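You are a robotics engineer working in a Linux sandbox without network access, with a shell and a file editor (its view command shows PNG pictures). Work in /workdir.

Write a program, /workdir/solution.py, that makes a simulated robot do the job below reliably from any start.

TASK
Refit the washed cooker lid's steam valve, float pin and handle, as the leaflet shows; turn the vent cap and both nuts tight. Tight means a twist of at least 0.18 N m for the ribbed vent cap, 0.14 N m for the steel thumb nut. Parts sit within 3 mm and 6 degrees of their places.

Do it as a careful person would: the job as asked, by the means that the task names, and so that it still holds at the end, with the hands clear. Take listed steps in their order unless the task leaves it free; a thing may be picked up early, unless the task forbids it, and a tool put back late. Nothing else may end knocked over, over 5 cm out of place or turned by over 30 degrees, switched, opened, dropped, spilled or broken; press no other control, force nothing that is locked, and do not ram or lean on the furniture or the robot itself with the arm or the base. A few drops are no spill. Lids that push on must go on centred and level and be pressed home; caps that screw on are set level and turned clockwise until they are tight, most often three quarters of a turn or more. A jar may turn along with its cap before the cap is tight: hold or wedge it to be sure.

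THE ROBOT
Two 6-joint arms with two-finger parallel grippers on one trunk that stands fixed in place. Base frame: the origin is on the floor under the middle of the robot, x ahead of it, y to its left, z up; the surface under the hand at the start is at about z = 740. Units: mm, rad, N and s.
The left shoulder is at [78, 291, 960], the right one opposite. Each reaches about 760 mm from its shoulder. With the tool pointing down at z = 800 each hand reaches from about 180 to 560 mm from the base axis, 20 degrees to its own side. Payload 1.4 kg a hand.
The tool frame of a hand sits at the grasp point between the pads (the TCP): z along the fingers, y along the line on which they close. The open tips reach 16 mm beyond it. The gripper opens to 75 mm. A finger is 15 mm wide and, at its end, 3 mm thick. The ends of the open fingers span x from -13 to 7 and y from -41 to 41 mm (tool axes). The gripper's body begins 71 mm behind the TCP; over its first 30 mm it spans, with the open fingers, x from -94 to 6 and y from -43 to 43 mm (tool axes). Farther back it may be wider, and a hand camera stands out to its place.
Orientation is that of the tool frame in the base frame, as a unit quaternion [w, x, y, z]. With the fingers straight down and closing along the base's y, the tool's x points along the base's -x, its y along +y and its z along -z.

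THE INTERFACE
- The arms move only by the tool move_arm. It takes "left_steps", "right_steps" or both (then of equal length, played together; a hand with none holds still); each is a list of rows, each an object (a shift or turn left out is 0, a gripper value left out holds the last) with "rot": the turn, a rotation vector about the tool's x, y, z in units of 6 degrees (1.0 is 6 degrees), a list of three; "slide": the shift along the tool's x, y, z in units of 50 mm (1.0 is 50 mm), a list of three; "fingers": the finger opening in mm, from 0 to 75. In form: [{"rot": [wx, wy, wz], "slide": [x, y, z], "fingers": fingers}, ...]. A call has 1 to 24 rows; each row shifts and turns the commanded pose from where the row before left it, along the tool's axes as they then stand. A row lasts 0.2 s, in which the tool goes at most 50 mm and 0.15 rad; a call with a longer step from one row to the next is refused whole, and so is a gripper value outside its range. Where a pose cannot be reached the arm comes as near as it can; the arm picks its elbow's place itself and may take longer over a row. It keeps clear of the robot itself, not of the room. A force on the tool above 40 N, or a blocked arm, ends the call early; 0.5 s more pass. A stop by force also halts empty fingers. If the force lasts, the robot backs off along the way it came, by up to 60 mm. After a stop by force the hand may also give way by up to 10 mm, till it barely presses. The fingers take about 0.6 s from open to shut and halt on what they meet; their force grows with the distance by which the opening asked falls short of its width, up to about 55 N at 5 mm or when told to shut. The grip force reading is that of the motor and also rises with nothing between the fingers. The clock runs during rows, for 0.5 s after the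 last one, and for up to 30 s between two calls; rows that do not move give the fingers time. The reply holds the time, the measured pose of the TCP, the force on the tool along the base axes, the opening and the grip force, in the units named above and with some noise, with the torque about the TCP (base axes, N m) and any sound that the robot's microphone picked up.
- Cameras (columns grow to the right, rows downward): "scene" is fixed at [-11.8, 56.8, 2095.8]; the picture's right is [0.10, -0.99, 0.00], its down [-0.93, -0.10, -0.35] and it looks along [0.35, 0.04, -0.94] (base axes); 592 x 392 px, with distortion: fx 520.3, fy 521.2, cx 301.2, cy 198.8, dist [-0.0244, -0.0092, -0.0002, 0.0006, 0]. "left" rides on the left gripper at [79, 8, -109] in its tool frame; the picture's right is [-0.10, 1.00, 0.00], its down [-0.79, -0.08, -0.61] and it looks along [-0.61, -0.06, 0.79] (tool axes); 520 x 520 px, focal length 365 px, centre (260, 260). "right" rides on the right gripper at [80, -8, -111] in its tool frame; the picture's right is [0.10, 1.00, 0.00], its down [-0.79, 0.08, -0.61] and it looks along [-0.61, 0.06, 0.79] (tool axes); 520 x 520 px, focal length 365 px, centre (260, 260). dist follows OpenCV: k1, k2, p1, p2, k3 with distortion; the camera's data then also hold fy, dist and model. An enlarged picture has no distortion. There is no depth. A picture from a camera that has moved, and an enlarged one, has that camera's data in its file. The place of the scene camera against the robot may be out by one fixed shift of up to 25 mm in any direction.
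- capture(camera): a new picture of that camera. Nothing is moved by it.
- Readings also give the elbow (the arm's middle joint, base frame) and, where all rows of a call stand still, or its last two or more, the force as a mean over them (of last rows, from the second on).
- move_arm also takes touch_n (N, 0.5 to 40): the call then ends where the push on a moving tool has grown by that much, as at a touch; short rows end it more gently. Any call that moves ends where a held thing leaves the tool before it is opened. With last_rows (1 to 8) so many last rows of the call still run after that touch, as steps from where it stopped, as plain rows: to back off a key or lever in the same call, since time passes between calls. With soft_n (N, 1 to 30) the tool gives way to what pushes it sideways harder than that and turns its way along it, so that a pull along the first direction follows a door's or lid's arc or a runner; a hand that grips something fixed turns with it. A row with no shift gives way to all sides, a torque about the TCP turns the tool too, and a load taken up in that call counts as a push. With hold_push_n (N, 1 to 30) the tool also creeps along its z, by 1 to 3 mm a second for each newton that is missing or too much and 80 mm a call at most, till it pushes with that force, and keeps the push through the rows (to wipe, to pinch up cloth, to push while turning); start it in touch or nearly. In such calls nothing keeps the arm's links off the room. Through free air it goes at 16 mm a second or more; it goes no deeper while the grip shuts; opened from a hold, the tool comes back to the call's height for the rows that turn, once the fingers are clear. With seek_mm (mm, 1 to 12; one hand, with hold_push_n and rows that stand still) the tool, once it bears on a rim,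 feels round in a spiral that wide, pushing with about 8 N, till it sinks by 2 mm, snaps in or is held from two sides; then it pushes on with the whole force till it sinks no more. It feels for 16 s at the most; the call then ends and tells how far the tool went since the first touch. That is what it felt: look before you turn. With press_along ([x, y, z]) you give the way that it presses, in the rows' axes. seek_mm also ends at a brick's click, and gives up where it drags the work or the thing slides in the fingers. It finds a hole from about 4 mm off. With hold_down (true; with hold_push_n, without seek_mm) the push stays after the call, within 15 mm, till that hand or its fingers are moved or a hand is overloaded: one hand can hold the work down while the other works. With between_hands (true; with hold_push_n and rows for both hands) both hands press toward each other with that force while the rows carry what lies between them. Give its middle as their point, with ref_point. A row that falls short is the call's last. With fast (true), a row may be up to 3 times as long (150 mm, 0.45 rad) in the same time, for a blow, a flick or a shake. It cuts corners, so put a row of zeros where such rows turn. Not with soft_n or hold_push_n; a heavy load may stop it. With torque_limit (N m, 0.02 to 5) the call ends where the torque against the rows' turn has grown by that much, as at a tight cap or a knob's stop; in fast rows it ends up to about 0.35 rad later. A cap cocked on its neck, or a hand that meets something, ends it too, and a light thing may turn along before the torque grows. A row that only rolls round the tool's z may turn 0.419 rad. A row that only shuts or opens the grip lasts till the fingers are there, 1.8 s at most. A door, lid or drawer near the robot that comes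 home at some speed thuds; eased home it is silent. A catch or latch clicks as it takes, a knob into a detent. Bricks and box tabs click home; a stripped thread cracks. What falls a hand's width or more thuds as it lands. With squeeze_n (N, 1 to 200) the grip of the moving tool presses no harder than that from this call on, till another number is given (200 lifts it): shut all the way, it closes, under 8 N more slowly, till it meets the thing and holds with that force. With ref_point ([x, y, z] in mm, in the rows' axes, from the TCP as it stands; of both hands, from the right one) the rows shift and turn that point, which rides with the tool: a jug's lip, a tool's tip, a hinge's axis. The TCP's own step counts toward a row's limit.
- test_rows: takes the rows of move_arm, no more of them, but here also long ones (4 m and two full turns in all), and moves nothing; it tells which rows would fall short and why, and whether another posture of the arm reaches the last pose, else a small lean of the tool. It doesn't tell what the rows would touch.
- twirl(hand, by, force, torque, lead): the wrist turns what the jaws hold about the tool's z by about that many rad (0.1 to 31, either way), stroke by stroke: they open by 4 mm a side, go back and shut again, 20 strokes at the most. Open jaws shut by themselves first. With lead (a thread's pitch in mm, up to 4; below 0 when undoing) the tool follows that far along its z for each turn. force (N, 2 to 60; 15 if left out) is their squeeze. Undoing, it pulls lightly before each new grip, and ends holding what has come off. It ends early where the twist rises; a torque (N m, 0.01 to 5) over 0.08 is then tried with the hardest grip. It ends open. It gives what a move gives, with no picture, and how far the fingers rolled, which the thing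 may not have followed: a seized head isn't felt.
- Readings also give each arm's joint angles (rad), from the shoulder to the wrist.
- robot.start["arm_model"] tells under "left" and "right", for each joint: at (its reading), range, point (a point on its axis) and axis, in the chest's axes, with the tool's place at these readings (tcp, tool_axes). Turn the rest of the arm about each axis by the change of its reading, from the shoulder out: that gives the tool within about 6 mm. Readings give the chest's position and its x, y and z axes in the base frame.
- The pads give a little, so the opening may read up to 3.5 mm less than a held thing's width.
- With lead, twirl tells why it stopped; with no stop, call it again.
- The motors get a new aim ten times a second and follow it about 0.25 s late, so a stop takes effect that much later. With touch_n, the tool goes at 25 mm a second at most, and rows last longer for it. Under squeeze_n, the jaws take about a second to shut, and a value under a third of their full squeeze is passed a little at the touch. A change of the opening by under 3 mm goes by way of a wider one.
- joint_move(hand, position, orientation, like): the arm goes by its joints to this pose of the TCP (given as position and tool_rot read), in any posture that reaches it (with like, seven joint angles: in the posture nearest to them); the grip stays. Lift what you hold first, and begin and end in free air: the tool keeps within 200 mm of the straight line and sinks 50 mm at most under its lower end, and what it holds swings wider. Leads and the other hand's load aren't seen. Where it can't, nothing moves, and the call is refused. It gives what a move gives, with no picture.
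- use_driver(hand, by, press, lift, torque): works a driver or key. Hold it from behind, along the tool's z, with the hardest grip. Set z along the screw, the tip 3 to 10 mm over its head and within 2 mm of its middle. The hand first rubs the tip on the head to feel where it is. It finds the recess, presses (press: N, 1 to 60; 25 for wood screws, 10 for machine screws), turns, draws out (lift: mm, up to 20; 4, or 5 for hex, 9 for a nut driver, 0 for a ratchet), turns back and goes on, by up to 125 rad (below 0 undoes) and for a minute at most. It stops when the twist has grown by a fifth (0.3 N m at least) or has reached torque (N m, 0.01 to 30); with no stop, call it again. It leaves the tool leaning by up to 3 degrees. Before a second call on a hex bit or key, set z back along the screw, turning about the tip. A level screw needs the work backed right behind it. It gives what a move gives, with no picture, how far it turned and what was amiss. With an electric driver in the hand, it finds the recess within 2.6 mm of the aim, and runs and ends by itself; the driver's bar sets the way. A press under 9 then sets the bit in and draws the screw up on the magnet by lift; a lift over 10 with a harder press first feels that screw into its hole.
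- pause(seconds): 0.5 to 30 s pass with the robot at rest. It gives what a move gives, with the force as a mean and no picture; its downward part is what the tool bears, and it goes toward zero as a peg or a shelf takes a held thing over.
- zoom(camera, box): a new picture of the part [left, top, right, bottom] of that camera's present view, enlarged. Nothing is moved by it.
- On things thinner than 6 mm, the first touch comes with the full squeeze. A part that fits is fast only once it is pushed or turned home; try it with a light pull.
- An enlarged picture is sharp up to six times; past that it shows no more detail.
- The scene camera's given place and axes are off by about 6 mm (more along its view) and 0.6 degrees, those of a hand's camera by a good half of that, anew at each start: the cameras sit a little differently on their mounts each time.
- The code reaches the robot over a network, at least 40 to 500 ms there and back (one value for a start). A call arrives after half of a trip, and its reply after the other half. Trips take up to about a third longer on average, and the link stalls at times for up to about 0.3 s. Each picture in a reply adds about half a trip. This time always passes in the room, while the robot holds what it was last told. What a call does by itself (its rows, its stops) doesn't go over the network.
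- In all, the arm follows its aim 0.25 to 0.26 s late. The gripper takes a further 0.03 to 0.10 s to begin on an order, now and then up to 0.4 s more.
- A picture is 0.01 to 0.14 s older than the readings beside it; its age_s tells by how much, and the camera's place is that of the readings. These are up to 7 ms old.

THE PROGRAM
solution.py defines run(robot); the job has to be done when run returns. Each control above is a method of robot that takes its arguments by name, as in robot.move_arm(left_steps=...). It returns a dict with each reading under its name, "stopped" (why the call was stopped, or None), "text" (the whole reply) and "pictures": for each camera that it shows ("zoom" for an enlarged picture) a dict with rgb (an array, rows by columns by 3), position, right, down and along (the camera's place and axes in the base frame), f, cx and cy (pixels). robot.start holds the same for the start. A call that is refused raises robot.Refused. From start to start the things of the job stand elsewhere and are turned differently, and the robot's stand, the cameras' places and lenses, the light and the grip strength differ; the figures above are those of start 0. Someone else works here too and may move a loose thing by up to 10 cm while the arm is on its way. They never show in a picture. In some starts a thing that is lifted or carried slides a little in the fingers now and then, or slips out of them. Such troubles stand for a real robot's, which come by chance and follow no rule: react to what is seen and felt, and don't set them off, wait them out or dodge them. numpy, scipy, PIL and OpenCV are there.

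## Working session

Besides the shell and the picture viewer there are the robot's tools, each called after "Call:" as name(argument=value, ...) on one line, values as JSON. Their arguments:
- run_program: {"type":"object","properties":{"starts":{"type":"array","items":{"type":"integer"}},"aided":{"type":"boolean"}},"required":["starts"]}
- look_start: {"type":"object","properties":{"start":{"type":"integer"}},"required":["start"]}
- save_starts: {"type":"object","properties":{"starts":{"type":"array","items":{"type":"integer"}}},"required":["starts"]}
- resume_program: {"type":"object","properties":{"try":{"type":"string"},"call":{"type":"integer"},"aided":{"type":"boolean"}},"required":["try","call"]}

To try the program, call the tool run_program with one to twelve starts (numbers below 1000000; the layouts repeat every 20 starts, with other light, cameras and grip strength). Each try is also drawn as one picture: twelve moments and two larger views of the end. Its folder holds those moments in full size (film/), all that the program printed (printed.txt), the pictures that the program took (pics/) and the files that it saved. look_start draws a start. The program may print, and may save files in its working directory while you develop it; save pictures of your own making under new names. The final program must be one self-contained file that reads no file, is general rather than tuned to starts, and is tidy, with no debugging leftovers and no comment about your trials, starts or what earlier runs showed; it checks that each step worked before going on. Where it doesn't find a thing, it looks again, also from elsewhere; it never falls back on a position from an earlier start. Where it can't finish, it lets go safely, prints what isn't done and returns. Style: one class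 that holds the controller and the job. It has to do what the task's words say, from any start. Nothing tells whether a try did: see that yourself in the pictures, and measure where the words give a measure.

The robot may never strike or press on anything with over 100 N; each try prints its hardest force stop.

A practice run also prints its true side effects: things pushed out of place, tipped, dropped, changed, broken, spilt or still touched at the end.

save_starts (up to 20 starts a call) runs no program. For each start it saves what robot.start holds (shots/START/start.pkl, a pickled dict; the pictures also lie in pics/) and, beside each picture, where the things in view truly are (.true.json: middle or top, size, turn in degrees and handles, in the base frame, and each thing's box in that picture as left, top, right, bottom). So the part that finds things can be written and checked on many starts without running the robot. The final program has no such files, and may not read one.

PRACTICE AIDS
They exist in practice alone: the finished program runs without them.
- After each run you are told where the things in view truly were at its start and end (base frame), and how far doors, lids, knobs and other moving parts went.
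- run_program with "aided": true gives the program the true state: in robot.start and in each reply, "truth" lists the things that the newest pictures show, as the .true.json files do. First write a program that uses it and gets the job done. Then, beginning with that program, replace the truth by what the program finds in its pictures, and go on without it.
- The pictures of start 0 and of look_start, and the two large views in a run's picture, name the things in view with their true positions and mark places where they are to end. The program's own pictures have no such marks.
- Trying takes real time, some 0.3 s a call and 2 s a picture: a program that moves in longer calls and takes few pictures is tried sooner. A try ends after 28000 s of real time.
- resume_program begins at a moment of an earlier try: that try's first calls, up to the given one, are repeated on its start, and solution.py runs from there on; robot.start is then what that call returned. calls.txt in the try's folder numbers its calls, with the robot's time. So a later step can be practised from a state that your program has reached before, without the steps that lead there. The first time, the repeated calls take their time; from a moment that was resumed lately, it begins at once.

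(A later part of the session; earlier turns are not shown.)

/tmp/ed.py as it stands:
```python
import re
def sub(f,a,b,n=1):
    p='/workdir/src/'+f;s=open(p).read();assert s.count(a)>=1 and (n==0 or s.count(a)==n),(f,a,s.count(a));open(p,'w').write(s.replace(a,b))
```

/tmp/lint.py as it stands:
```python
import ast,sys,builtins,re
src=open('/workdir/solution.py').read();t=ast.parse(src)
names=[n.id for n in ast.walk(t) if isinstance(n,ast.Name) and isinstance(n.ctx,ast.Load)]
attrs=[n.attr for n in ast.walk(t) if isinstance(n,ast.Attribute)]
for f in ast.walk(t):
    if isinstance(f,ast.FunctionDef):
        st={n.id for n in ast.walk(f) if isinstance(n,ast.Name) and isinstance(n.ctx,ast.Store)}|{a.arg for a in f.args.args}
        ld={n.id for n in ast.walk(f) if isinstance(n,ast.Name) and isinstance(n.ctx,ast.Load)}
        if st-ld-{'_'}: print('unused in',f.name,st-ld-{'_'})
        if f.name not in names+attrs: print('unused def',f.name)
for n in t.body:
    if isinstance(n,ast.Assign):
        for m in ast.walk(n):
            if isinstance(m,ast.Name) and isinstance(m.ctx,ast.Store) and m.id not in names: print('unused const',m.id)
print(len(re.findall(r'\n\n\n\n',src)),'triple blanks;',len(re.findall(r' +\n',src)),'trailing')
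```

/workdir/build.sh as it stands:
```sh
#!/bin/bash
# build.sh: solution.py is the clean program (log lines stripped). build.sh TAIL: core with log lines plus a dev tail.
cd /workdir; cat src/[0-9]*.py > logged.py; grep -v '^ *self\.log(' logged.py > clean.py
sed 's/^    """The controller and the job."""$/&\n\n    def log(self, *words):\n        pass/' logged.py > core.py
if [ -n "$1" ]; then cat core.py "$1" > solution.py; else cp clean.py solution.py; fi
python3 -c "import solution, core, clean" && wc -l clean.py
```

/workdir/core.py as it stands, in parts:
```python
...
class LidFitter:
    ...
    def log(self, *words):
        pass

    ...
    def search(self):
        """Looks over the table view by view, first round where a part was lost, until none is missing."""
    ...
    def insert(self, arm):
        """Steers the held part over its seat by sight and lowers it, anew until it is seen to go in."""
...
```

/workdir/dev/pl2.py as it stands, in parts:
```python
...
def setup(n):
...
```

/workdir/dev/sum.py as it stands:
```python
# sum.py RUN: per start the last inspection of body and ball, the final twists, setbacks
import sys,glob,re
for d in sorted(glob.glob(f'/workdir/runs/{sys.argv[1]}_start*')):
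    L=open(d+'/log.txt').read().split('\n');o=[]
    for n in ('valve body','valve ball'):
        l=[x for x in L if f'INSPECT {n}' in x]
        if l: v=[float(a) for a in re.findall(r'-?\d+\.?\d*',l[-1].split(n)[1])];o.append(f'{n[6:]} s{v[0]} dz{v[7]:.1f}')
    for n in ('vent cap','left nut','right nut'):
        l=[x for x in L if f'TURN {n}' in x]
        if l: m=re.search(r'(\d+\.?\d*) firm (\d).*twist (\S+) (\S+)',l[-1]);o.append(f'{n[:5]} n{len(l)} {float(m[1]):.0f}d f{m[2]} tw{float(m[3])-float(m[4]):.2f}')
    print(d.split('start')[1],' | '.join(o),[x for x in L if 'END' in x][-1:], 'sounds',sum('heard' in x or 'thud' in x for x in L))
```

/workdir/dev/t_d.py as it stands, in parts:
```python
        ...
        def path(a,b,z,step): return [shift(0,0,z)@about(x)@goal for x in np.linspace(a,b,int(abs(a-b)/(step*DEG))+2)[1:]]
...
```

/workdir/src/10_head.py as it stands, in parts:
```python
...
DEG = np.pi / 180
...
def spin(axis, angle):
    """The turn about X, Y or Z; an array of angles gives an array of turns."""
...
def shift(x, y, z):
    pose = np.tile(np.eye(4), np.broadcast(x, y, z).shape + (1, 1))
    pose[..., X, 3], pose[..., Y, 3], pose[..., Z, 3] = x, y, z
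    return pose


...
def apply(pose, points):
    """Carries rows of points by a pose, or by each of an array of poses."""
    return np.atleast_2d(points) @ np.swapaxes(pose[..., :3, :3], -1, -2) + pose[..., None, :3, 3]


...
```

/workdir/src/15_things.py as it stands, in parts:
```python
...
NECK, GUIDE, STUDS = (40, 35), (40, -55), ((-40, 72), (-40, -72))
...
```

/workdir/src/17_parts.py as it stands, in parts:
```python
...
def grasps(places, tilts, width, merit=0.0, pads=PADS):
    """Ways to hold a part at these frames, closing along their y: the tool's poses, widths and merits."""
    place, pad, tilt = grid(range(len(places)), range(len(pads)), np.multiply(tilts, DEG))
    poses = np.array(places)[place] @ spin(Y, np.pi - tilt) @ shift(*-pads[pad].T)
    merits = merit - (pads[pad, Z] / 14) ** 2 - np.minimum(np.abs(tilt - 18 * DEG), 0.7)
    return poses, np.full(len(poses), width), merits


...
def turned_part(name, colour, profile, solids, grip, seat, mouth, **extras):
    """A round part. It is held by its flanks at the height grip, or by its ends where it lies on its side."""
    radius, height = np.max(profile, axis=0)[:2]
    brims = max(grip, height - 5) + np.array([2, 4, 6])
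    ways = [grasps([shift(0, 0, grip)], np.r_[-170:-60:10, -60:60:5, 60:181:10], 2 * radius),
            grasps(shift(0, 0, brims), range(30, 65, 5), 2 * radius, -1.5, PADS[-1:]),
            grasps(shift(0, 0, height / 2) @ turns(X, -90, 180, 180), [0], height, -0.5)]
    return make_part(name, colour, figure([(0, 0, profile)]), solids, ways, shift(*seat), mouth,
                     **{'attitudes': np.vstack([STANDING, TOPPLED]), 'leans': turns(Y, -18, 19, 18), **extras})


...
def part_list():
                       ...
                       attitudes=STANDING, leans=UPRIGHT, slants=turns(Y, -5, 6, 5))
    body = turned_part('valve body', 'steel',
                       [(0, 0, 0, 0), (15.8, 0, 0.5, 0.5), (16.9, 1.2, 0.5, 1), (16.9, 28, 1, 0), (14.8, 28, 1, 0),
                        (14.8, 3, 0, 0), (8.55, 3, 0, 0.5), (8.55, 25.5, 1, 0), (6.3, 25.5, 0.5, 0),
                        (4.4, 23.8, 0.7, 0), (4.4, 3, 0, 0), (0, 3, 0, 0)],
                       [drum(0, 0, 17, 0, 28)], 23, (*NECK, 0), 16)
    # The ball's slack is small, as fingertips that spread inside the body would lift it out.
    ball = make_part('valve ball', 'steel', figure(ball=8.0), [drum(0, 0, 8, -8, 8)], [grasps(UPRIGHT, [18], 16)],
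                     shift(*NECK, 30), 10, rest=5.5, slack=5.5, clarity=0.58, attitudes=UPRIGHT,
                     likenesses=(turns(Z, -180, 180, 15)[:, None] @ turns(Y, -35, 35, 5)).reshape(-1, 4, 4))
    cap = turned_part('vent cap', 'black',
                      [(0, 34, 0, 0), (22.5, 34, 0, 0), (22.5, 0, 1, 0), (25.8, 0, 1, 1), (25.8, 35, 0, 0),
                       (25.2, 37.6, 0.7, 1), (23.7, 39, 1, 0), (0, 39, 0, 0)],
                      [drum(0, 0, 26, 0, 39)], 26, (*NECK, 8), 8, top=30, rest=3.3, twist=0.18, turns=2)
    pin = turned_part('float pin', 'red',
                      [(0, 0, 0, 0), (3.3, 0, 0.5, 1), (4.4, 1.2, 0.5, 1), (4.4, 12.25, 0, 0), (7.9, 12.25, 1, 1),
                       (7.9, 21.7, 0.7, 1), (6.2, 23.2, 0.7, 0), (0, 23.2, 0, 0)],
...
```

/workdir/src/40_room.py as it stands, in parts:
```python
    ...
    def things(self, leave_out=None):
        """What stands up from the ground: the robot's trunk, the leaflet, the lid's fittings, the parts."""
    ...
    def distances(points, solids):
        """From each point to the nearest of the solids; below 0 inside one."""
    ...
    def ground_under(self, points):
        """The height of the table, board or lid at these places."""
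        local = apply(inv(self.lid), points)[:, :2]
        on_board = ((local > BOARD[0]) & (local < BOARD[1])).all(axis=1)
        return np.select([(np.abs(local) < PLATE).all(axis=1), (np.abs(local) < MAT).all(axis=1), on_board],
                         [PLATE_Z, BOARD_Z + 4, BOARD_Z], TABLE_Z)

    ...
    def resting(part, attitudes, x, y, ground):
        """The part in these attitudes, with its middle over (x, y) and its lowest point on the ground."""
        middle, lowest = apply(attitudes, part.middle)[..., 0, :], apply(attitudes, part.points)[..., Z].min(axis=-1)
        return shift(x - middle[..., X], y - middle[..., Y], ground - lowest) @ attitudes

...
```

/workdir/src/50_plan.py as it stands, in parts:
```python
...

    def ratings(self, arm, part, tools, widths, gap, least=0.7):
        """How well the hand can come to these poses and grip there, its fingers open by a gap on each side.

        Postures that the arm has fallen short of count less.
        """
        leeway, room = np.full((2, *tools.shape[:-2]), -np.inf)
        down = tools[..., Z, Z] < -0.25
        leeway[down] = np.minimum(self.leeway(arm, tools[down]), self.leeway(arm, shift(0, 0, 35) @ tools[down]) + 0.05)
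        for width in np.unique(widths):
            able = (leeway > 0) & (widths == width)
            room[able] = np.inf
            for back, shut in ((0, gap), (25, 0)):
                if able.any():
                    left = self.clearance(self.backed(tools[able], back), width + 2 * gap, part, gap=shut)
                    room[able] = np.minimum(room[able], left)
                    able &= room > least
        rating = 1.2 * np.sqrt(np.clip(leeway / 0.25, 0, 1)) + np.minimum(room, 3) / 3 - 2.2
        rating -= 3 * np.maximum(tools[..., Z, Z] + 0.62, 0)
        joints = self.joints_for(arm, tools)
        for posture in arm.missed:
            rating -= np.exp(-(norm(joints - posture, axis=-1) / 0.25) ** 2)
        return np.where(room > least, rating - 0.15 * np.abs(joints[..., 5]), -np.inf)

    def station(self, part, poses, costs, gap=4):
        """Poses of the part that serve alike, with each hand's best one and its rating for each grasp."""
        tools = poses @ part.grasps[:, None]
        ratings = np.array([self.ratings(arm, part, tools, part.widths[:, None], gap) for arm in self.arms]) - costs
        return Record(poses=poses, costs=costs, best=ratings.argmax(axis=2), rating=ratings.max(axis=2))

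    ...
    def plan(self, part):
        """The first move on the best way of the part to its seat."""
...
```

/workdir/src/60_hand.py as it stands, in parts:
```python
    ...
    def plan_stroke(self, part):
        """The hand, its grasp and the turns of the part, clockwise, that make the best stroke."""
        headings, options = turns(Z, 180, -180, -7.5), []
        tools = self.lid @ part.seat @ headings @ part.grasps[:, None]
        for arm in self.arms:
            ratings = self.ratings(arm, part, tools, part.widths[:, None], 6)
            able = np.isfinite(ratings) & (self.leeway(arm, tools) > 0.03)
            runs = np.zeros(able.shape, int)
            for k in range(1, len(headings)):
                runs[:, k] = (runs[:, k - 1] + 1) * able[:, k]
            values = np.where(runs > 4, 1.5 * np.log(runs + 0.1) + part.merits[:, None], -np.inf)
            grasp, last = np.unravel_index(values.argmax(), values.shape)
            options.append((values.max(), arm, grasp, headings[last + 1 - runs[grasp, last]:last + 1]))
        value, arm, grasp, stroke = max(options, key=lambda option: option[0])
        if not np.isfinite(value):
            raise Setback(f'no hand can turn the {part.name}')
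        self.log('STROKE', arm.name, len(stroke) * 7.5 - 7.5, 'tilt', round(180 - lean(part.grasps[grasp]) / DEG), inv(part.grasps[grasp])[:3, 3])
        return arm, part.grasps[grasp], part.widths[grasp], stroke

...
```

```bash
cd /workdir; cp /tmp/ed.py /tmp/lint.py dev/; cat dev/truthinit.py | head -30; cat > dev/cov.py <<'E'
# cov.py LAYOUTS PARTS N: share of random places and attitudes for which the planner finds a route
import sys;sys.path.insert(0,'/workdir/dev')
from pl2 import *
import collections
rng=np.random.default_rng(1)
for n in map(int,sys.argv[1].split(',')):
  for k in map(int,sys.argv[2].split(',')):
    s=setup(n);t0=time.time()
    for p in s.parts[:k]: p.pose=s.lid@p.seat
    p=s.parts[k];home=apply(p.pose,p.middle)[0]
    cache={};st=s.station
    def station(part,poses,costs,gap=4):
        key=(poses.round(3).tobytes(),gap,np.asarray(costs).tobytes())
        if key not in cache: cache[key]=st(part,poses,costs,gap)
        return cache[key]
    s.station=station
    res=collections.defaultdict(list);bad=[]
    kinds={'up':np.eye(4),'side':spin(Y,np.pi/2),'inv':spin(Y,np.pi)} if p.round else {'up':np.eye(4),'side':spin(X,94*DEG)}
    if k in(0,2): kinds={'up':np.eye(4)}
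    for name,A in kinds.items():
      while len(res[name])<int(sys.argv[3]):
        xy=home[:2]+rng.uniform(-110,110,2);a=spin(Z,rng.uniform(0,6.28))@A
        g=s.ground_under(np.r_[xy,0][None])[0];P=s.resting(p,a,*xy,g);pts=apply(P,p.points)
        if (s.ground_under(pts)!=g).any() or g>760 or s.distances(pts,s.things(p)).min()<3: continue
        p.pose=P
        try: m=s.plan(p);v=m.value
        except Setback: v=-np.inf;bad.append(f'{name}@{xy[0]:.0f},{xy[1]:.0f}')
        res[name].append(v)
    print(n,p.name,home[:2].round(),'lid',s.lid[:2,3],{k:(int(np.isinf(v).sum()),round(float(np.median(v)),1)) for k,v in res.items()},' '.join(bad[:8]),f'{time.time()-t0:.0f}s',flush=True)
E
export OMP_NUM_THREADS=1; (timeout 560 python3 dev/cov.py 11,6,16,8 4 20 &  timeout 560 python3 dev/cov.py 11,16 6,1,3,5 15; wait)
```

```text
import numpy as np,pickle,json,glob
KEY={'sealing ring':'ring','valve body':'body','valve ball':'ball','vent cap':'cap','float pin':'pin','handle':'handle','left nut':'nut','right nut':'nut'}
LIDS={0:(565,17),1:(515,-33),2:(515,-133),3:(515,17),4:(615,-33),5:(515,17),6:(515,67),7:(515,-83),8:(665,-83),9:(515,67),10:(515,67),11:(515,-33),12:(515,17),13:(515,-33),14:(515,-83),15:(515,-33),16:(565,-83),17:(515,-83),18:(515,67),19:(515,-83)}
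def truth(n):
    t=json.load(open(glob.glob(f'/workdir/shots/{n%20}/pics/*scene.true.json')[0]))
    return t if isinstance(t,list) else next(v for v in t.values() if isinstance(v,list) and v and isinstance(v[0],dict))
def init(s,M,n,off=(0,0,0)):
    """rough part poses from the saved truth"""
    T=truth(n);nuts=sorted([t for t in T if 'nut' in t['name']],key=lambda t:-t['centre'][1]);spin,shift,DEG=M['spin'],M['shift'],M['DEG']
    for p in s.parts:
        t=nuts.pop(0) if 'nut' in p.name else next(t for t in T if KEY[p.name] in t['name'].split())
        tl=t['tilt']*DEG
        A=spin(2,t['yaw']*DEG)@(spin(0,tl) if p.name=='handle' and tl>1 else spin(1,tl if tl>1 and 'ball' not in p.name else 0))
        c=(p.points.min(0)+p.points.max(0))/2
        p.pose=shift(*(np.array(t['centre'])+off))@A@shift(*-c)
11 float pin [361.  83.] lid [515. -33.] {'up': (0, -1.1), 'side': (0, -1.9), 'inv': (0, -2.9)}  17s
11 left nut [350. -22.] lid [515. -33.] {'up': (0, -0.7), 'side': (0, -1.7), 'inv': (0, -2.5)}  19s
6 float pin [574. 523.] lid [515.  67.] {'up': (0, -1.3), 'side': (0, -1.8), 'inv': (2, -2.9)} inv@672,592 inv@568,589 10s
11 valve body [522. 175.] lid [515. -33.] {'up': (0, -1.0), 'side': (0, -2.2), 'inv': (0, -2.9)}  15s
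16 float pin [549. 299.] lid [565. -83.] {'up': (0, -2.3), 'side': (0, -1.8), 'inv': (0, -3.4)}  11s
8 float pin [755. 159.] lid [665. -83.] {'up': (6, -1.8), 'side': (11, -inf), 'inv': (9, -3.0)} up@821,245 up@832,206 up@784,229 up@765,182 up@850,147 up@835,81 side@710,134 side@746,200 7s
11 vent cap [468. 277.] lid [515. -33.] {'up': (0, -0.2), 'side': (0, -1.0), 'inv': (0, -1.2)}  15s
11 handle [ 356. -219.] lid [515. -33.] {'up': (0, -0.4), 'side': (0, -2.8)}  5s
16 left nut [438.  -4.] lid [565. -83.] {'up': (0, -0.8), 'side': (0, -2.0), 'inv': (0, -2.6)}  16s
16 valve body [397. 326.] lid [565. -83.] {'up': (0, -1.5), 'side': (0, -1.6), 'inv': (1, -3.2)} inv@442,260 15s
16 vent cap [405. 232.] lid [565. -83.] {'up': (0, -0.6), 'side': (0, -0.9), 'inv': (0, -1.4)}  18s
16 handle [ 432. -155.] lid [565. -83.] {'up': (0, -0.3), 'side': (0, -2.7)}  7s
```

```bash
cd /workdir; sed -i 's/a=spin(Z,rng.uniform(0,6.28))@A$/a=spin(Z,rng.uniform(0,6.28))@A;a=a if name=="up" else nudge(a,np.r_[rng.normal(size=3)*1.3*DEG,0,0,0])/' dev/cov.py; export OMP_NUM_THREADS=1; echo before; (timeout 560 python3 dev/cov.py 11,6,16 4 25 &  timeout 560 python3 dev/cov.py 11 6,1 25; wait)
cd /tmp && cat > e6.py <<'E'
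from ed import sub
sub('17_parts.py','''    """A round part. It is held by its flanks at the height grip, or by its ends where it lies on its side."""
''','''    """A round part.

    It is held by its flanks: at the height grip, farther from its top where it stands on that, by the brim where
    it is hard to reach. Where it lies on its side, it can also be held by its ends.
    """
''')
sub('17_parts.py','''np.r_[-170:-60:10, -60:60:5, 60:181:10], 2 * radius),
''','''np.r_[-100:-60:10, -60:60:5, 60:101:10], 2 * radius),
            grasps([shift(0, 0, min(grip, height - 8))], range(110, 251, 10), 2 * radius),
''')
sub('50_plan.py','''        Postures that the arm has fallen short of count less.
''','''        Postures that the arm has fallen short of count less, and fingers that would graze something much less.
''')
sub('50_plan.py','''        rating -= 3 * np.maximum(tools[..., Z, Z] + 0.62, 0)
''','''        rating -= 3 * np.maximum(tools[..., Z, Z] + 0.62, 0) + 3 * np.sqrt(np.clip(0.7 - room, 0, 4))
''')
sub('50_plan.py','''        ratings = np.array([self.ratings(arm, part, tools, part.widths[:, None], gap) for arm in self.arms]) - costs
''','''        ratings = np.array([self.ratings(arm, part, tools, part.widths[:, None], gap, -1) for arm in self.arms]) - costs
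''')
sub('50_plan.py','widths, gap, least=0.7):','widths, gap, least):')
sub('60_hand.py','part.widths[:, None], 6)','part.widths[:, None], 6, 0.7)')
E
python3 e6.py; cd /workdir; ./build.sh; python3 /tmp/lint.py; echo after; (timeout 560 python3 dev/cov.py 11,6,16,8 4 25 &  timeout 560 python3 dev/cov.py 11,16 6,1 25; wait); python3 /tmp/p31.py | tail -1
```

```text
before
11 float pin [361.  83.] lid [515. -33.] {'up': (0, -1.1), 'side': (0, -1.8), 'inv': (1, -3.0)} inv@380,-13 21s
11 left nut [350. -22.] lid [515. -33.] {'up': (0, -0.7), 'side': (0, -1.6), 'inv': (0, -2.5)}  26s
6 float pin [574. 523.] lid [515.  67.] {'up': (1, -1.3), 'side': (4, -1.9), 'inv': (1, -3.0)} up@677,631 side@577,587 side@669,511 side@672,590 side@683,623 inv@648,627 11s
16 float pin [549. 299.] lid [565. -83.] {'up': (0, -2.3), 'side': (1, -1.9), 'inv': (0, -3.4)} side@448,295 13s
11 valve body [522. 175.] lid [515. -33.] {'up': (0, -1.0), 'side': (0, -1.6), 'inv': (0, -2.9)}  19s
1592 clean.py
unused def __init__
0 triple blanks; 0 trailing
after
11 float pin [361.  83.] lid [515. -33.] {'up': (0, -1.1), 'side': (0, -1.8), 'inv': (0, -2.6)}  22s
11 left nut [350. -22.] lid [515. -33.] {'up': (0, -0.7), 'side': (0, -1.6), 'inv': (0, -1.8)}  26s
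6 float pin [574. 523.] lid [515.  67.] {'up': (1, -1.3), 'side': (3, -1.9), 'inv': (1, -2.5)} up@677,631 side@577,587 side@672,590 side@683,623 inv@648,627 12s
11 valve body [522. 175.] lid [515. -33.] {'up': (0, -1.0), 'side': (0, -1.6), 'inv': (0, -2.2)}  20s
16 float pin [549. 299.] lid [565. -83.] {'up': (0, -2.3), 'side': (0, -1.9), 'inv': (0, -3.0)}  13s
8 float pin [755. 159.] lid [665. -83.] {'up': (11, -12.9), 'side': (21, -inf), 'inv': (12, -3.2)} up@844,253 up@813,52 up@777,176 up@769,56 up@804,114 up@808,232 up@815,142 up@838,128 8s
16 left nut [438.  -4.] lid [565. -83.] {'up': (0, -0.8), 'side': (0, -2.1), 'inv': (0, -1.9)}  23s
16 valve body [397. 326.] lid [565. -83.] {'up': (0, -1.5), 'side': (0, -1.4), 'inv': (0, -1.8)}  18s
1 15.8 -2.2 -1.5 h-60 t-31 30Traceback (most recent call last):
  File "/tmp/p31.py", line 12, in <module>
    print(story(s,p,True))
          ~~~~~^^^^^^^^^^
  File "/workdir/dev/pl2.py", line 36, in story
    r=s.ratings(m.arm,p,m.end.poses@g,np.array(m.width),4)-m.end.costs;E=m.end.poses[r.argmax()]
      ~~~~~~~~~^^^^^^^^^^^^^^^^^^^^^^^^^^^^^^^^^^^^^^^^^^^
TypeError: LidFitter.ratings() missing 1 required positional argument: 'least'
```

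```bash
cd /tmp && cat > e7.py <<'E'
from ed import sub
sub('50_plan.py','3 * np.sqrt(np.clip(0.7 - room, 0, 4))','3 * np.sqrt(np.clip(least + 1.7 - room, 0, 2))')
sub('50_plan.py','''        Postures that the arm has fallen short of count less, and fingers that would graze something much less.
''','''        Postures that the arm has fallen short of count less, and so does room close to the least allowed.
''')
E
python3 e7.py; cd /workdir; sed -i 's/np.array(m.width),4)/np.array(m.width),4,-1)/' dev/pl2.py; ./build.sh; python3 /tmp/lint.py; export OMP_NUM_THREADS=1; python3 /tmp/p31.py | tail -1; (timeout 500 python3 dev/pl2.py 0 1 2 3 4 5 6 7 8 9 2>&1 | cut -c1-420 & timeout 500 python3 dev/pl2.py 10 11 12 13 14 15 16 17 18 19 2>&1 | cut -c1-420; wait); python3 dev/sum.py 041 2>&1 | cut -c1-220 | head -40
```

```text
1592 clean.py
unused def __init__
0 triple blanks; 0 trailing
['l -2.7 w16+7 h90 t-39>h-90 t50 @360,72,90', 'l -3.4 w16+7 h-90 t-30>h-15 t60']
0 12s pin: l -1.7 w16+7 h-2 t-1>h-120 t0 @366,130,90 / l -2.3 w16+7 h-120 t-40>h-30 t50
1 3s 
2 3s pin: l -2.2 w16+7 h60 t55>h-45 t55
3 12s nut: l -2.4 w22+7 h-27 t41 c15>h75 t-50
4 3s ring: l -2.2 w55+7 h61 t53>h-30 t50 | cap: stroke l 67.5 t55 | pin: l -0.3 w16+7 h-0 t20>h-45 t20 @360,0,0 / r -1.4 w16+7 h45 t40>h15 t40
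5 3s 
6 3s 
7 3s 
8 8s ring: l -1.2 w55+7 h-0 t10>h-45 t10 @360,0,0 / r -3.1 w55+7 h45 t50>h15 t55 | body: r -1.8 w34+7 h46 t55>h15 t55 | ball: r -2.2 w16+7 h60 t48>h15 t53 | cap: r -2.3 w52+7 h45 t60>h30 t60 / stroke r 52.5 t60 | pin: l -3.5 w16+7 h-15 t55>h-45 t55 @360,0,0 / r -1.6 w16+7 h45 t50>h15 t50 | nut: stroke l 90.0 t60 | nut: r -3.6 w22+7 h-1 t45>h15 t45 / stroke r 97.5 t45
9 3s 
10 3s 
11 7s handle: r -2.6 w12+7 h76 t15>h0 t15 c72 @360,-326,18 / r -0.2 w18+7 h-0 t20>h90 t20
12 3s 
13 3s 
14 12s nut: r -2.1 w22+7 h-64 t11 c15>h90 t10 c-15 @360,132,90 / l -1.7 w22+7 h90 t-35>h-15 t55
15 14s pin: l -1.5 w16+7 h-3 t1>h-60 t0 @326,-70,90 / r -2.5 w16+7 h120 t-30>h15 t60
16 5s pin: l -2.3 w16+7 h-15 t55>h-45 t55 | nut: r -2.0 w22+7 h7 t46>h150 t-45 | nut: r -2.5 w22+4 h14 t40>h15 t40
17 3s pin: l -1.9 w16+7 h-60 t50>h-45 t50
18 3s 
19 13s nut: r -1.9 w22+7 h-104 t-39>h90 t50 @360,132,90 / l -1.7 w22+7 h90 t-35>h-15 t55
206 body s0.78 dz0.6 | ball s0.78 dz1.1 | vent  n9 788d f3 tw0.84 | left  n13 2250d f3 tw0.46 | right n14 2242d f3 tw0.37 ['[910 2754s] END [] cpu 210'] sounds 0
209 body s0.77 dz0.6 | ball s0.85 dz1.5 | vent  n8 788d f3 tw0.82 | left  n16 2340d f4 tw0.37 | right n15 2272d f4 tw0.52 ['[911 2515s] END [] cpu 142'] sounds 0
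212 body s0.76 dz-0.8 | ball s0.84 dz1.0 | vent  n9 788d f3 tw0.83 | left  n13 2250d f3 tw0.35 | right n13 2258d f3 tw0.38 ['[830 2304s] END [] cpu 134'] sounds 0
213 body s0.78 dz-0.5 | ball s0.86 dz1.6 | vent  n9 788d f3 tw0.88 | left  n16 2325d f4 tw0.30 | right n13 2242d f3 tw0.35 ['[910 2360s] END [] cpu 161'] sounds 0
214 body s0.79 dz0.5 | ball s0.72 dz0.5 | vent  n9 795d f3 tw0.93 | left  n13 2250d f3 tw0.34 | right n14 2272d f4 tw0.31 ['[911 2540s] END [] cpu 216'] sounds 0
215 body s0.74 dz0.4 | ball s0.8 dz1.9 | vent  n9 795d f3 tw0.77 | left  n21 2475d f5 tw0.32 | right n25 2610d f5 tw0.27 ['[996 2908s] END [] cpu 171'] sounds 0
216 body s0.69 dz-0.1 | ball s0.6 dz0.8 | vent  n10 818d f3 tw0.72 | left  n23 2310d f5 tw0.32 | right n14 2280d f4 tw0.46 ['[1167 3852s] END [] cpu 407'] sounds 0
217 body s0.73 dz0.5 | ball s0.79 dz1.2 | vent  n9 795d f3 tw0.91 | left  n13 2250d f3 tw0.39 | right n13 2250d f3 tw0.48 ['[857 2310s] END [] cpu 139'] sounds 0
218 body s0.76 dz-0.3 | ball s0.82 dz1.6 | vent  n8 788d f3 tw0.63 | left  n13 2242d f3 tw0.36 | right n22 2340d f4 tw0.55 ['[944 2614s] END [] cpu 200'] sounds 0
219 body s0.73 dz0.4 | ball s0.71 dz1.2 | vent  n9 788d f3 tw0.89 | left  n25 2520d f5 tw0.25 | right n13 2242d f3 tw0.37 ['[1126 2950s] END [] cpu 233'] sounds 0
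228 body s0.67 dz0.3 | ball s0.64 dz1.4 | vent  n17 802d f3 tw0.86 | left  n39 2610d f5 tw0.25 | right n28 2340d f5 tw0.37 ['[1410 3894s] END [] cpu 229'] sounds 0
231 body s0.78 dz0.3 | ball s0.82 dz1.7 | vent  n9 795d f3 tw0.90 ["    try: s.run();s.log('END',[p.name for p in s.unfinished()],'cpu',round(time.process_time()))"] sounds 0
```

```bash
cd /workdir; for d in runs/041_start*; do echo -n "${d:14} "; grep -h 'INSPECT valve ball' $d/log.txt | sed 's/.*ball//' | tr '\n' ' '; grep -h 'PECK valve ball' $d/log.txt | sed 's/.*ball//' | cut -c1-50| tr '\n' ' '; echo; done; grep -h 'hold handle' runs/041_start209/log.txt | head -3; grep -h 'hold handle' runs/041_start228/log.txt | head -3;  grep -v steer runs/041_start219/log.txt | grep -A12 'PLAN valve body' | cut -c1-150 | head -44
```

```text
206  0.78 69 [ 0.    0.    0.   -0.35 -0.49  1.14] 0.4  0 -4.9 [ 0.    0.    0.    0.29 -0.03  5.11] [-1. 
209  0.85 69 [0.   0.   0.   0.37 0.58 1.48] 0.9  0 -7.6 [ 0.    0.    0.   -0.09  0.69  2.38] [0.8 
212  0.84 69 [0.   0.   0.   0.02 0.03 1.02] 0.6  0 -7.1 [ 0.    0.    0.   -0.55 -0.07  2.89] [-0. 
213  0.86 69 [0.   0.   0.   0.29 0.47 1.55] 1.1  0 -5.9 [ 0.    0.    0.   -0.01  0.36  4.13] [2.6 
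214  0.72 55 [ 0.    0.    0.   -0.02 -0.03  0.48] 0.3  0 -8.1 [0.   0.   0.   1.15 0.98 1.87] [1.3, -0.7 
215  0.8 69 [ 0.    0.    0.   -0.08 -0.16  1.87] 1.3  0 -4.5 [ 0.    0.    0.    0.32 -0.04  5.46] [0.0 
216  0.6 68 [0.   0.   0.   0.21 0.24 0.8 ] 0.2  0 -7.3 [ 0.    0.    0.   -0.26  0.2   2.73] [-0. 
217  0.79 68 [0.   0.   0.   0.21 0.39 1.23] 0.7  0 -6.6 [ 0.    0.    0.   -1.93  1.35  3.42] [-0. 
218  0.82 69 [0.   0.   0.   0.1  0.16 1.59] 0.7  0 -5.5 [ 0.    0.    0.   -0.05  0.32  4.53] [-0. 
219  0.71 69 [0.   0.   0.   0.3  0.48 1.16] 0.2  0 -6.3 [ 0.    0.    0.   -0.73  0.63  3.73] [0.0 
228  0.64 68 [ 0.    0.    0.   -0.06  0.16  1.35] 0.7  0 -4.4 [0.   0.   0.   1.28 0.83 5.58] [-0.7, -0. 
231  0.82 69 [ 0.    0.    0.   -0.02 -0.03  1.7 ] 1.1  0 -7.0 [ 0.    0.    0.   -0.78  0.98  2.95] [1.9 
[432 1118s]   hold handle 0.67 [ 0.45 -0.77 -1.37  0.59 -0.65  0.21] [10.99  8.14 35.01]
[437 1134s]   hold handle 0.71 [ 0.4  -0.18 -0.36  0.59 -0.24 -1.23] [11.58  7.89 33.78]
[446 1152s]   hold handle 0.73 [ 0.78 -0.42 -0.4  -0.09 -0.42 -0.23] [11.48  7.47 33.55]
[680 1815s]   hold handle 0.59 [ 0.68 -0.32 -0.48  0.05 -0.19 -0.  ] [13.7  14.2  31.04]
[686 1832s]   hold handle 0.69 [ 0.55  0.12  0.18 -0.02 -0.34  0.6 ] [13.68 13.86 31.64]
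[695 1846s]   hold handle 0.64 [ 0.15 -0.57 -0.21 -0.44  0.12  0.67] [13.25 13.98 32.31]
[182 631s] PLAN valve body left -1.22 final 33.8 7
[189 643s]   sight valve body 0.08 [  1.41   2.49   0.     8.84 -13.45  15.37]
[189 643s] SETBACK the valve body is not where it was
[197 657s]   kind valve body 0.77 253 True [0.   1.44 1.  ] 1.0 [508.57 350.46 765.8 ]
[197 662s] FOUND valve body [508.3  350.69 766.  ] 0.0
[197 662s] searched
[198 666s] STATE 198 valve body
[198 666s] cpu 98
[198 667s] PLAN valve body left -1.23 final 33.8 7
[202 673s]   sight valve body 0.74 [ 0.73 -0.06 -0.    0.58 -0.27  0.49]
[205 678s]   sight valve body 0.65 [ 0.73 -0.04  0.   -0.25  0.28 -0.02]
[210 683s]   clamp 31.5 50.9
[212 688s]   hold valve body 0.69 [-0.61 -0.18  0.51  0.71  0.17 -0.33] [17.86  0.08 29.53]
[217 701s]   hold valve body 0.55 [ 0.23  0.66 -0.2   0.   -0.25  0.54] [17.87 -0.18 30.07]
[217 702s]   lid 0.75 0.75 [-0.1  -0.35  0.06  1.48  0.24 -0.33]
[223 712s]   hold valve body 0.52 [-0.06  0.04  0.05  0.58  0.17 -0.93] [18.45 -0.   29.14]
[223 713s]   lid 0.76 0.71 [ 0.1  -0.03  0.17 -0.2   0.23  0.08]
[223 713s]   miss [ 0.01  0.1   0.16  0.61  1.01 20.12]
[226 721s]   hold valve body 0.52 [ 0.9   0.57 -0.77 -2.93 -0.33  3.96] [15.51 -0.34 33.1 ]
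[226 721s]   lid 0.77 0.74 [-0.03 -0.26  0.12  1.01  0.34 -0.41]
[226 721s] PECK valve body 0 -3.3 [-0.83  0.82 -0.    4.76 -2.72 12.31] [-0.1, -1.1, 1.6]
--
[297 964s] PLAN valve body right -0.95 final 33.8 7
[304 975s]   sight valve body 0.73 [ 0.03  0.08 -0.    1.48  0.55 -1.71]
[307 980s]   sight valve body 0.72 [-0.11  0.09  0.   -0.03 -0.19  0.22]
[312 986s]   clamp 31.4 51.3
[314 990s]   hold valve body 0.66 [ 0.63 -0.13 -0.29 -0.13 -0.19  0.17] [12.34 -0.18 33.68]
[319 1002s]   hold valve body 0.67 [-0.09  0.28  0.05  0.42  0.05 -0.61] [12.76 -0.13 33.08]
[319 1003s]   lid 0.82 0.82 [-0.04 -0.14  0.24  0.09  1.45  0.1 ]
[328 1018s]   hold valve body 0.65 [ 0.08  0.54 -0.03 -0.11 -0.05  0.8 ] [12.64 -0.18 33.88]
[328 1019s]   lid 0.81 0.79 [ 0.08 -0.15  0.24 -0.27  1.61  0.08]
[328 1019s]   miss [-0.41  0.35  0.    0.59  0.12 19.3 ]
[331 1025s]   hold valve body 0.63 [-0.05  0.05  0.02  0.1   0.03 -0.13] [12.74 -0.15 33.75]
[331 1026s]   lid 0.82 0.8 [ 0.01 -0.08  0.17 -0.29  1.58  0.17]
[331 1026s] PECK valve body 0 -3.7 [ 0.13 -0.14  0.    0.73  1.14 12.21] [1.7, 1.2, 0.3]
```

```bash
cd /workdir; python3 - <<'E'
import glob,re,numpy as np,collections
D=collections.defaultdict(list)
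for f in glob.glob('runs/0[34][169]_start*/log.txt'):
    if '031' in f: continue
    seen=collections.Counter();turned=set()
    for l in open(f):
        m=re.search(r'TURN (\w+ \w+)',l)
        if m: turned.add(m[1])
        m=re.search(r'INSPECT ([a-z ]+) ([\d.]+) (\d+) \[(.*)\]',l)
        if m:
            v=np.array(m[4].split(),float);D[m[1].split()[-1]+('*' if m[1] in turned else '')].append([float(m[2]),np.hypot(*v[:2]),np.hypot(*v[3:5]),v[5]])
np.set_printoptions(precision=2,suppress=True,linewidth=200)
for k,v in D.items():
    v=np.array(v);print(k,len(v),'score',np.percentile(v[:,0],[0,5,50]),'tilt',np.percentile(v[:,1],[50,95,100]),'xy',np.percentile(v[:,2],[50,95,100]),'dz',np.percentile(v[:,3],[0,5,50,95,100]))
E
cd /tmp && python3 - <<'E'
from ed import sub
sub('17_parts.py','shift(*NECK, 30), 10, rest=5.5,','shift(*NECK, 31.2), 10, rest=5.0,')
E
cd /workdir; ./build.sh; grep -h SETBACK runs/03[69]_start*/log.txt runs/041*/log.txt | grep -v 'self.log\|getattr' | sed 's/.*SETBACK//' | sort | uniq -c | sort -rn
```

```text
ring 36 score [0.84 0.86 0.89] tilt [0.18 0.3  0.32] xy [0.3  0.74 0.75] dz [-1.31 -0.73  0.04  0.85  0.88]
body 36 score [0.65 0.68 0.76] tilt [0.12 0.32 0.35] xy [0.22 0.49 0.82] dz [-0.84 -0.6   0.31  0.68  0.82]
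ball 36 score [0.6  0.66 0.79] tilt [0. 0. 0.] xy [0.27 0.7  0.75] dz [0.44 0.52 1.31 1.92 1.96]
cap 36 score [0.71 0.72 0.77] tilt [0.16 0.51 0.69] xy [0.08 0.15 0.17] dz [3.71 3.77 3.9  4.08 4.2 ]
cap* 37 score [0.7  0.73 0.77] tilt [0.33 0.55 0.58] xy [0.26 0.49 0.53] dz [-0.45 -0.34 -0.11  0.28  0.28]
pin 36 score [0.   0.62 0.69] tilt [0.82 1.68 1.83] xy [0.24 0.52 0.59] dz [-1.06 -0.88 -0.06  0.72  0.94]
handle 35 score [0.69 0.74 0.8 ] tilt [0.2  0.58 0.69] xy [0.21 0.59 0.81] dz [-0.9  -0.55  0.24  1.01  1.42]
nut 70 score [0.54 0.56 0.61] tilt [0.54 1.49 1.74] xy [0.25 0.55 0.66] dz [5.53 5.59 6.05 6.46 7.15]
nut* 73 score [0.5  0.55 0.58] tilt [0.45 1.25 1.49] xy [0.22 0.56 0.72] dz [-0.29 -0.17  0.18  0.85  3.61]
1592 clean.py
     11  the float pin lies where no hand can take it
      6  the right hand falls short of its goal
      4  the valve body is not where it was
      4  the left hand falls short of its goal
      3  the vent cap is not where it was
      3  the sealing ring is not where it was
      3  the handle is not where it was
      2  the left nut is not where it was
      2  the handle sits badly in the fingers
      2  the float pin is not where it was
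      1  the valve body will not go in
      1  the right nut is not where it was
      1  the right hand was stopped: stopped in row 6 (right hand): the held thing left the tool; the commanded pose is now the measured one
      1  the right arm could not be calibrated
      1  the left arm was stopped on its way: stopped in row 9 (left hand): the held thing left the tool; the commanded pose is now the measured one
      1  the float pin sits badly in the fingers
      1  the fingers missed the right nut
      1  not to be found: vent cap
```

```bash
cd /workdir; ./build.sh; cp solution.py dev/clean_042.py; OMP_NUM_THREADS=1 timeout 400 python3 dev/mock.py 031_start49 0.15 PLAN 2>&1 | grep -v '  low' | tail -32 | cut -c1-150; awk 'length>120' solution.py | wc -l; grep -n 'log(\|open(\|/workdir' solution.py; tail -5 solution.py
```

```text
1592 clean.py
== /031_start49
PLAN sealing ring left -1.1 final 55.0 7
Setback: the sealing ring is not to be seen in the fingers
PLAN sealing ring left -1.2 final 55.0 7
PLAN valve body left -0.86 final 33.8 7
PLAN valve ball left -1.03 final 16 7
PLAN vent cap left -0.28 final 51.6 7
The vent cap stands firm against 0.50 N m
PLAN float pin left -1.22 final 15.8 7
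PLAN handle right -1.23 final 18.5 7
Setback: the handle is not where it was
PLAN handle right -1.23 final 18.5 7
PLAN left nut right -1.31 final 21.72 7
Setback: the left nut is not to be seen on its thread
Setback: the left nut is not to be seen on its thread
Setback: the left nut is not to be seen on its thread
The left nut stands firm against 0.50 N m
PLAN right nut right -0.67 final 21.72 7
Setback: the right nut is not to be seen on its thread
Setback: the right nut is not to be seen on its thread
The right nut stands firm against 0.50 N m
Done: the sealing ring, 0.0 mm and 0.0 degrees off
Done: the valve body, 0.0 mm and 0.0 degrees off
Done: the valve ball, 0.0 mm and 0.0 degrees off
Done: the vent cap, 0.0 mm and 0.0 degrees off
Done: the float pin, 0.0 mm and 0.0 degrees off
Done: the handle, 0.0 mm and 0.0 degrees off
Done: the left nut, 0.0 mm and 0.0 degrees off
Done: the right nut, 0.0 mm and 0.0 degrees off
{'move': 525, 'joint': 156, 'pause': 53, 'pic': 174} 3344 rows; cpu 11 low {'sealing ring': -54.5, 'valve body': -3.7, 'float pin': -5.8, 'handle': -1
0
660:            image = np.log(view.rgb[:size * scale, :size * scale].astype(np.float32) + 25)
1435:            values = np.where(runs > 4, 1.5 * np.log(runs + 0.1) + part.merits[:, None], -np.inf)
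                print(f'Not done: the {part.name}')


def run(robot):
    LidFitter(robot).run()
```

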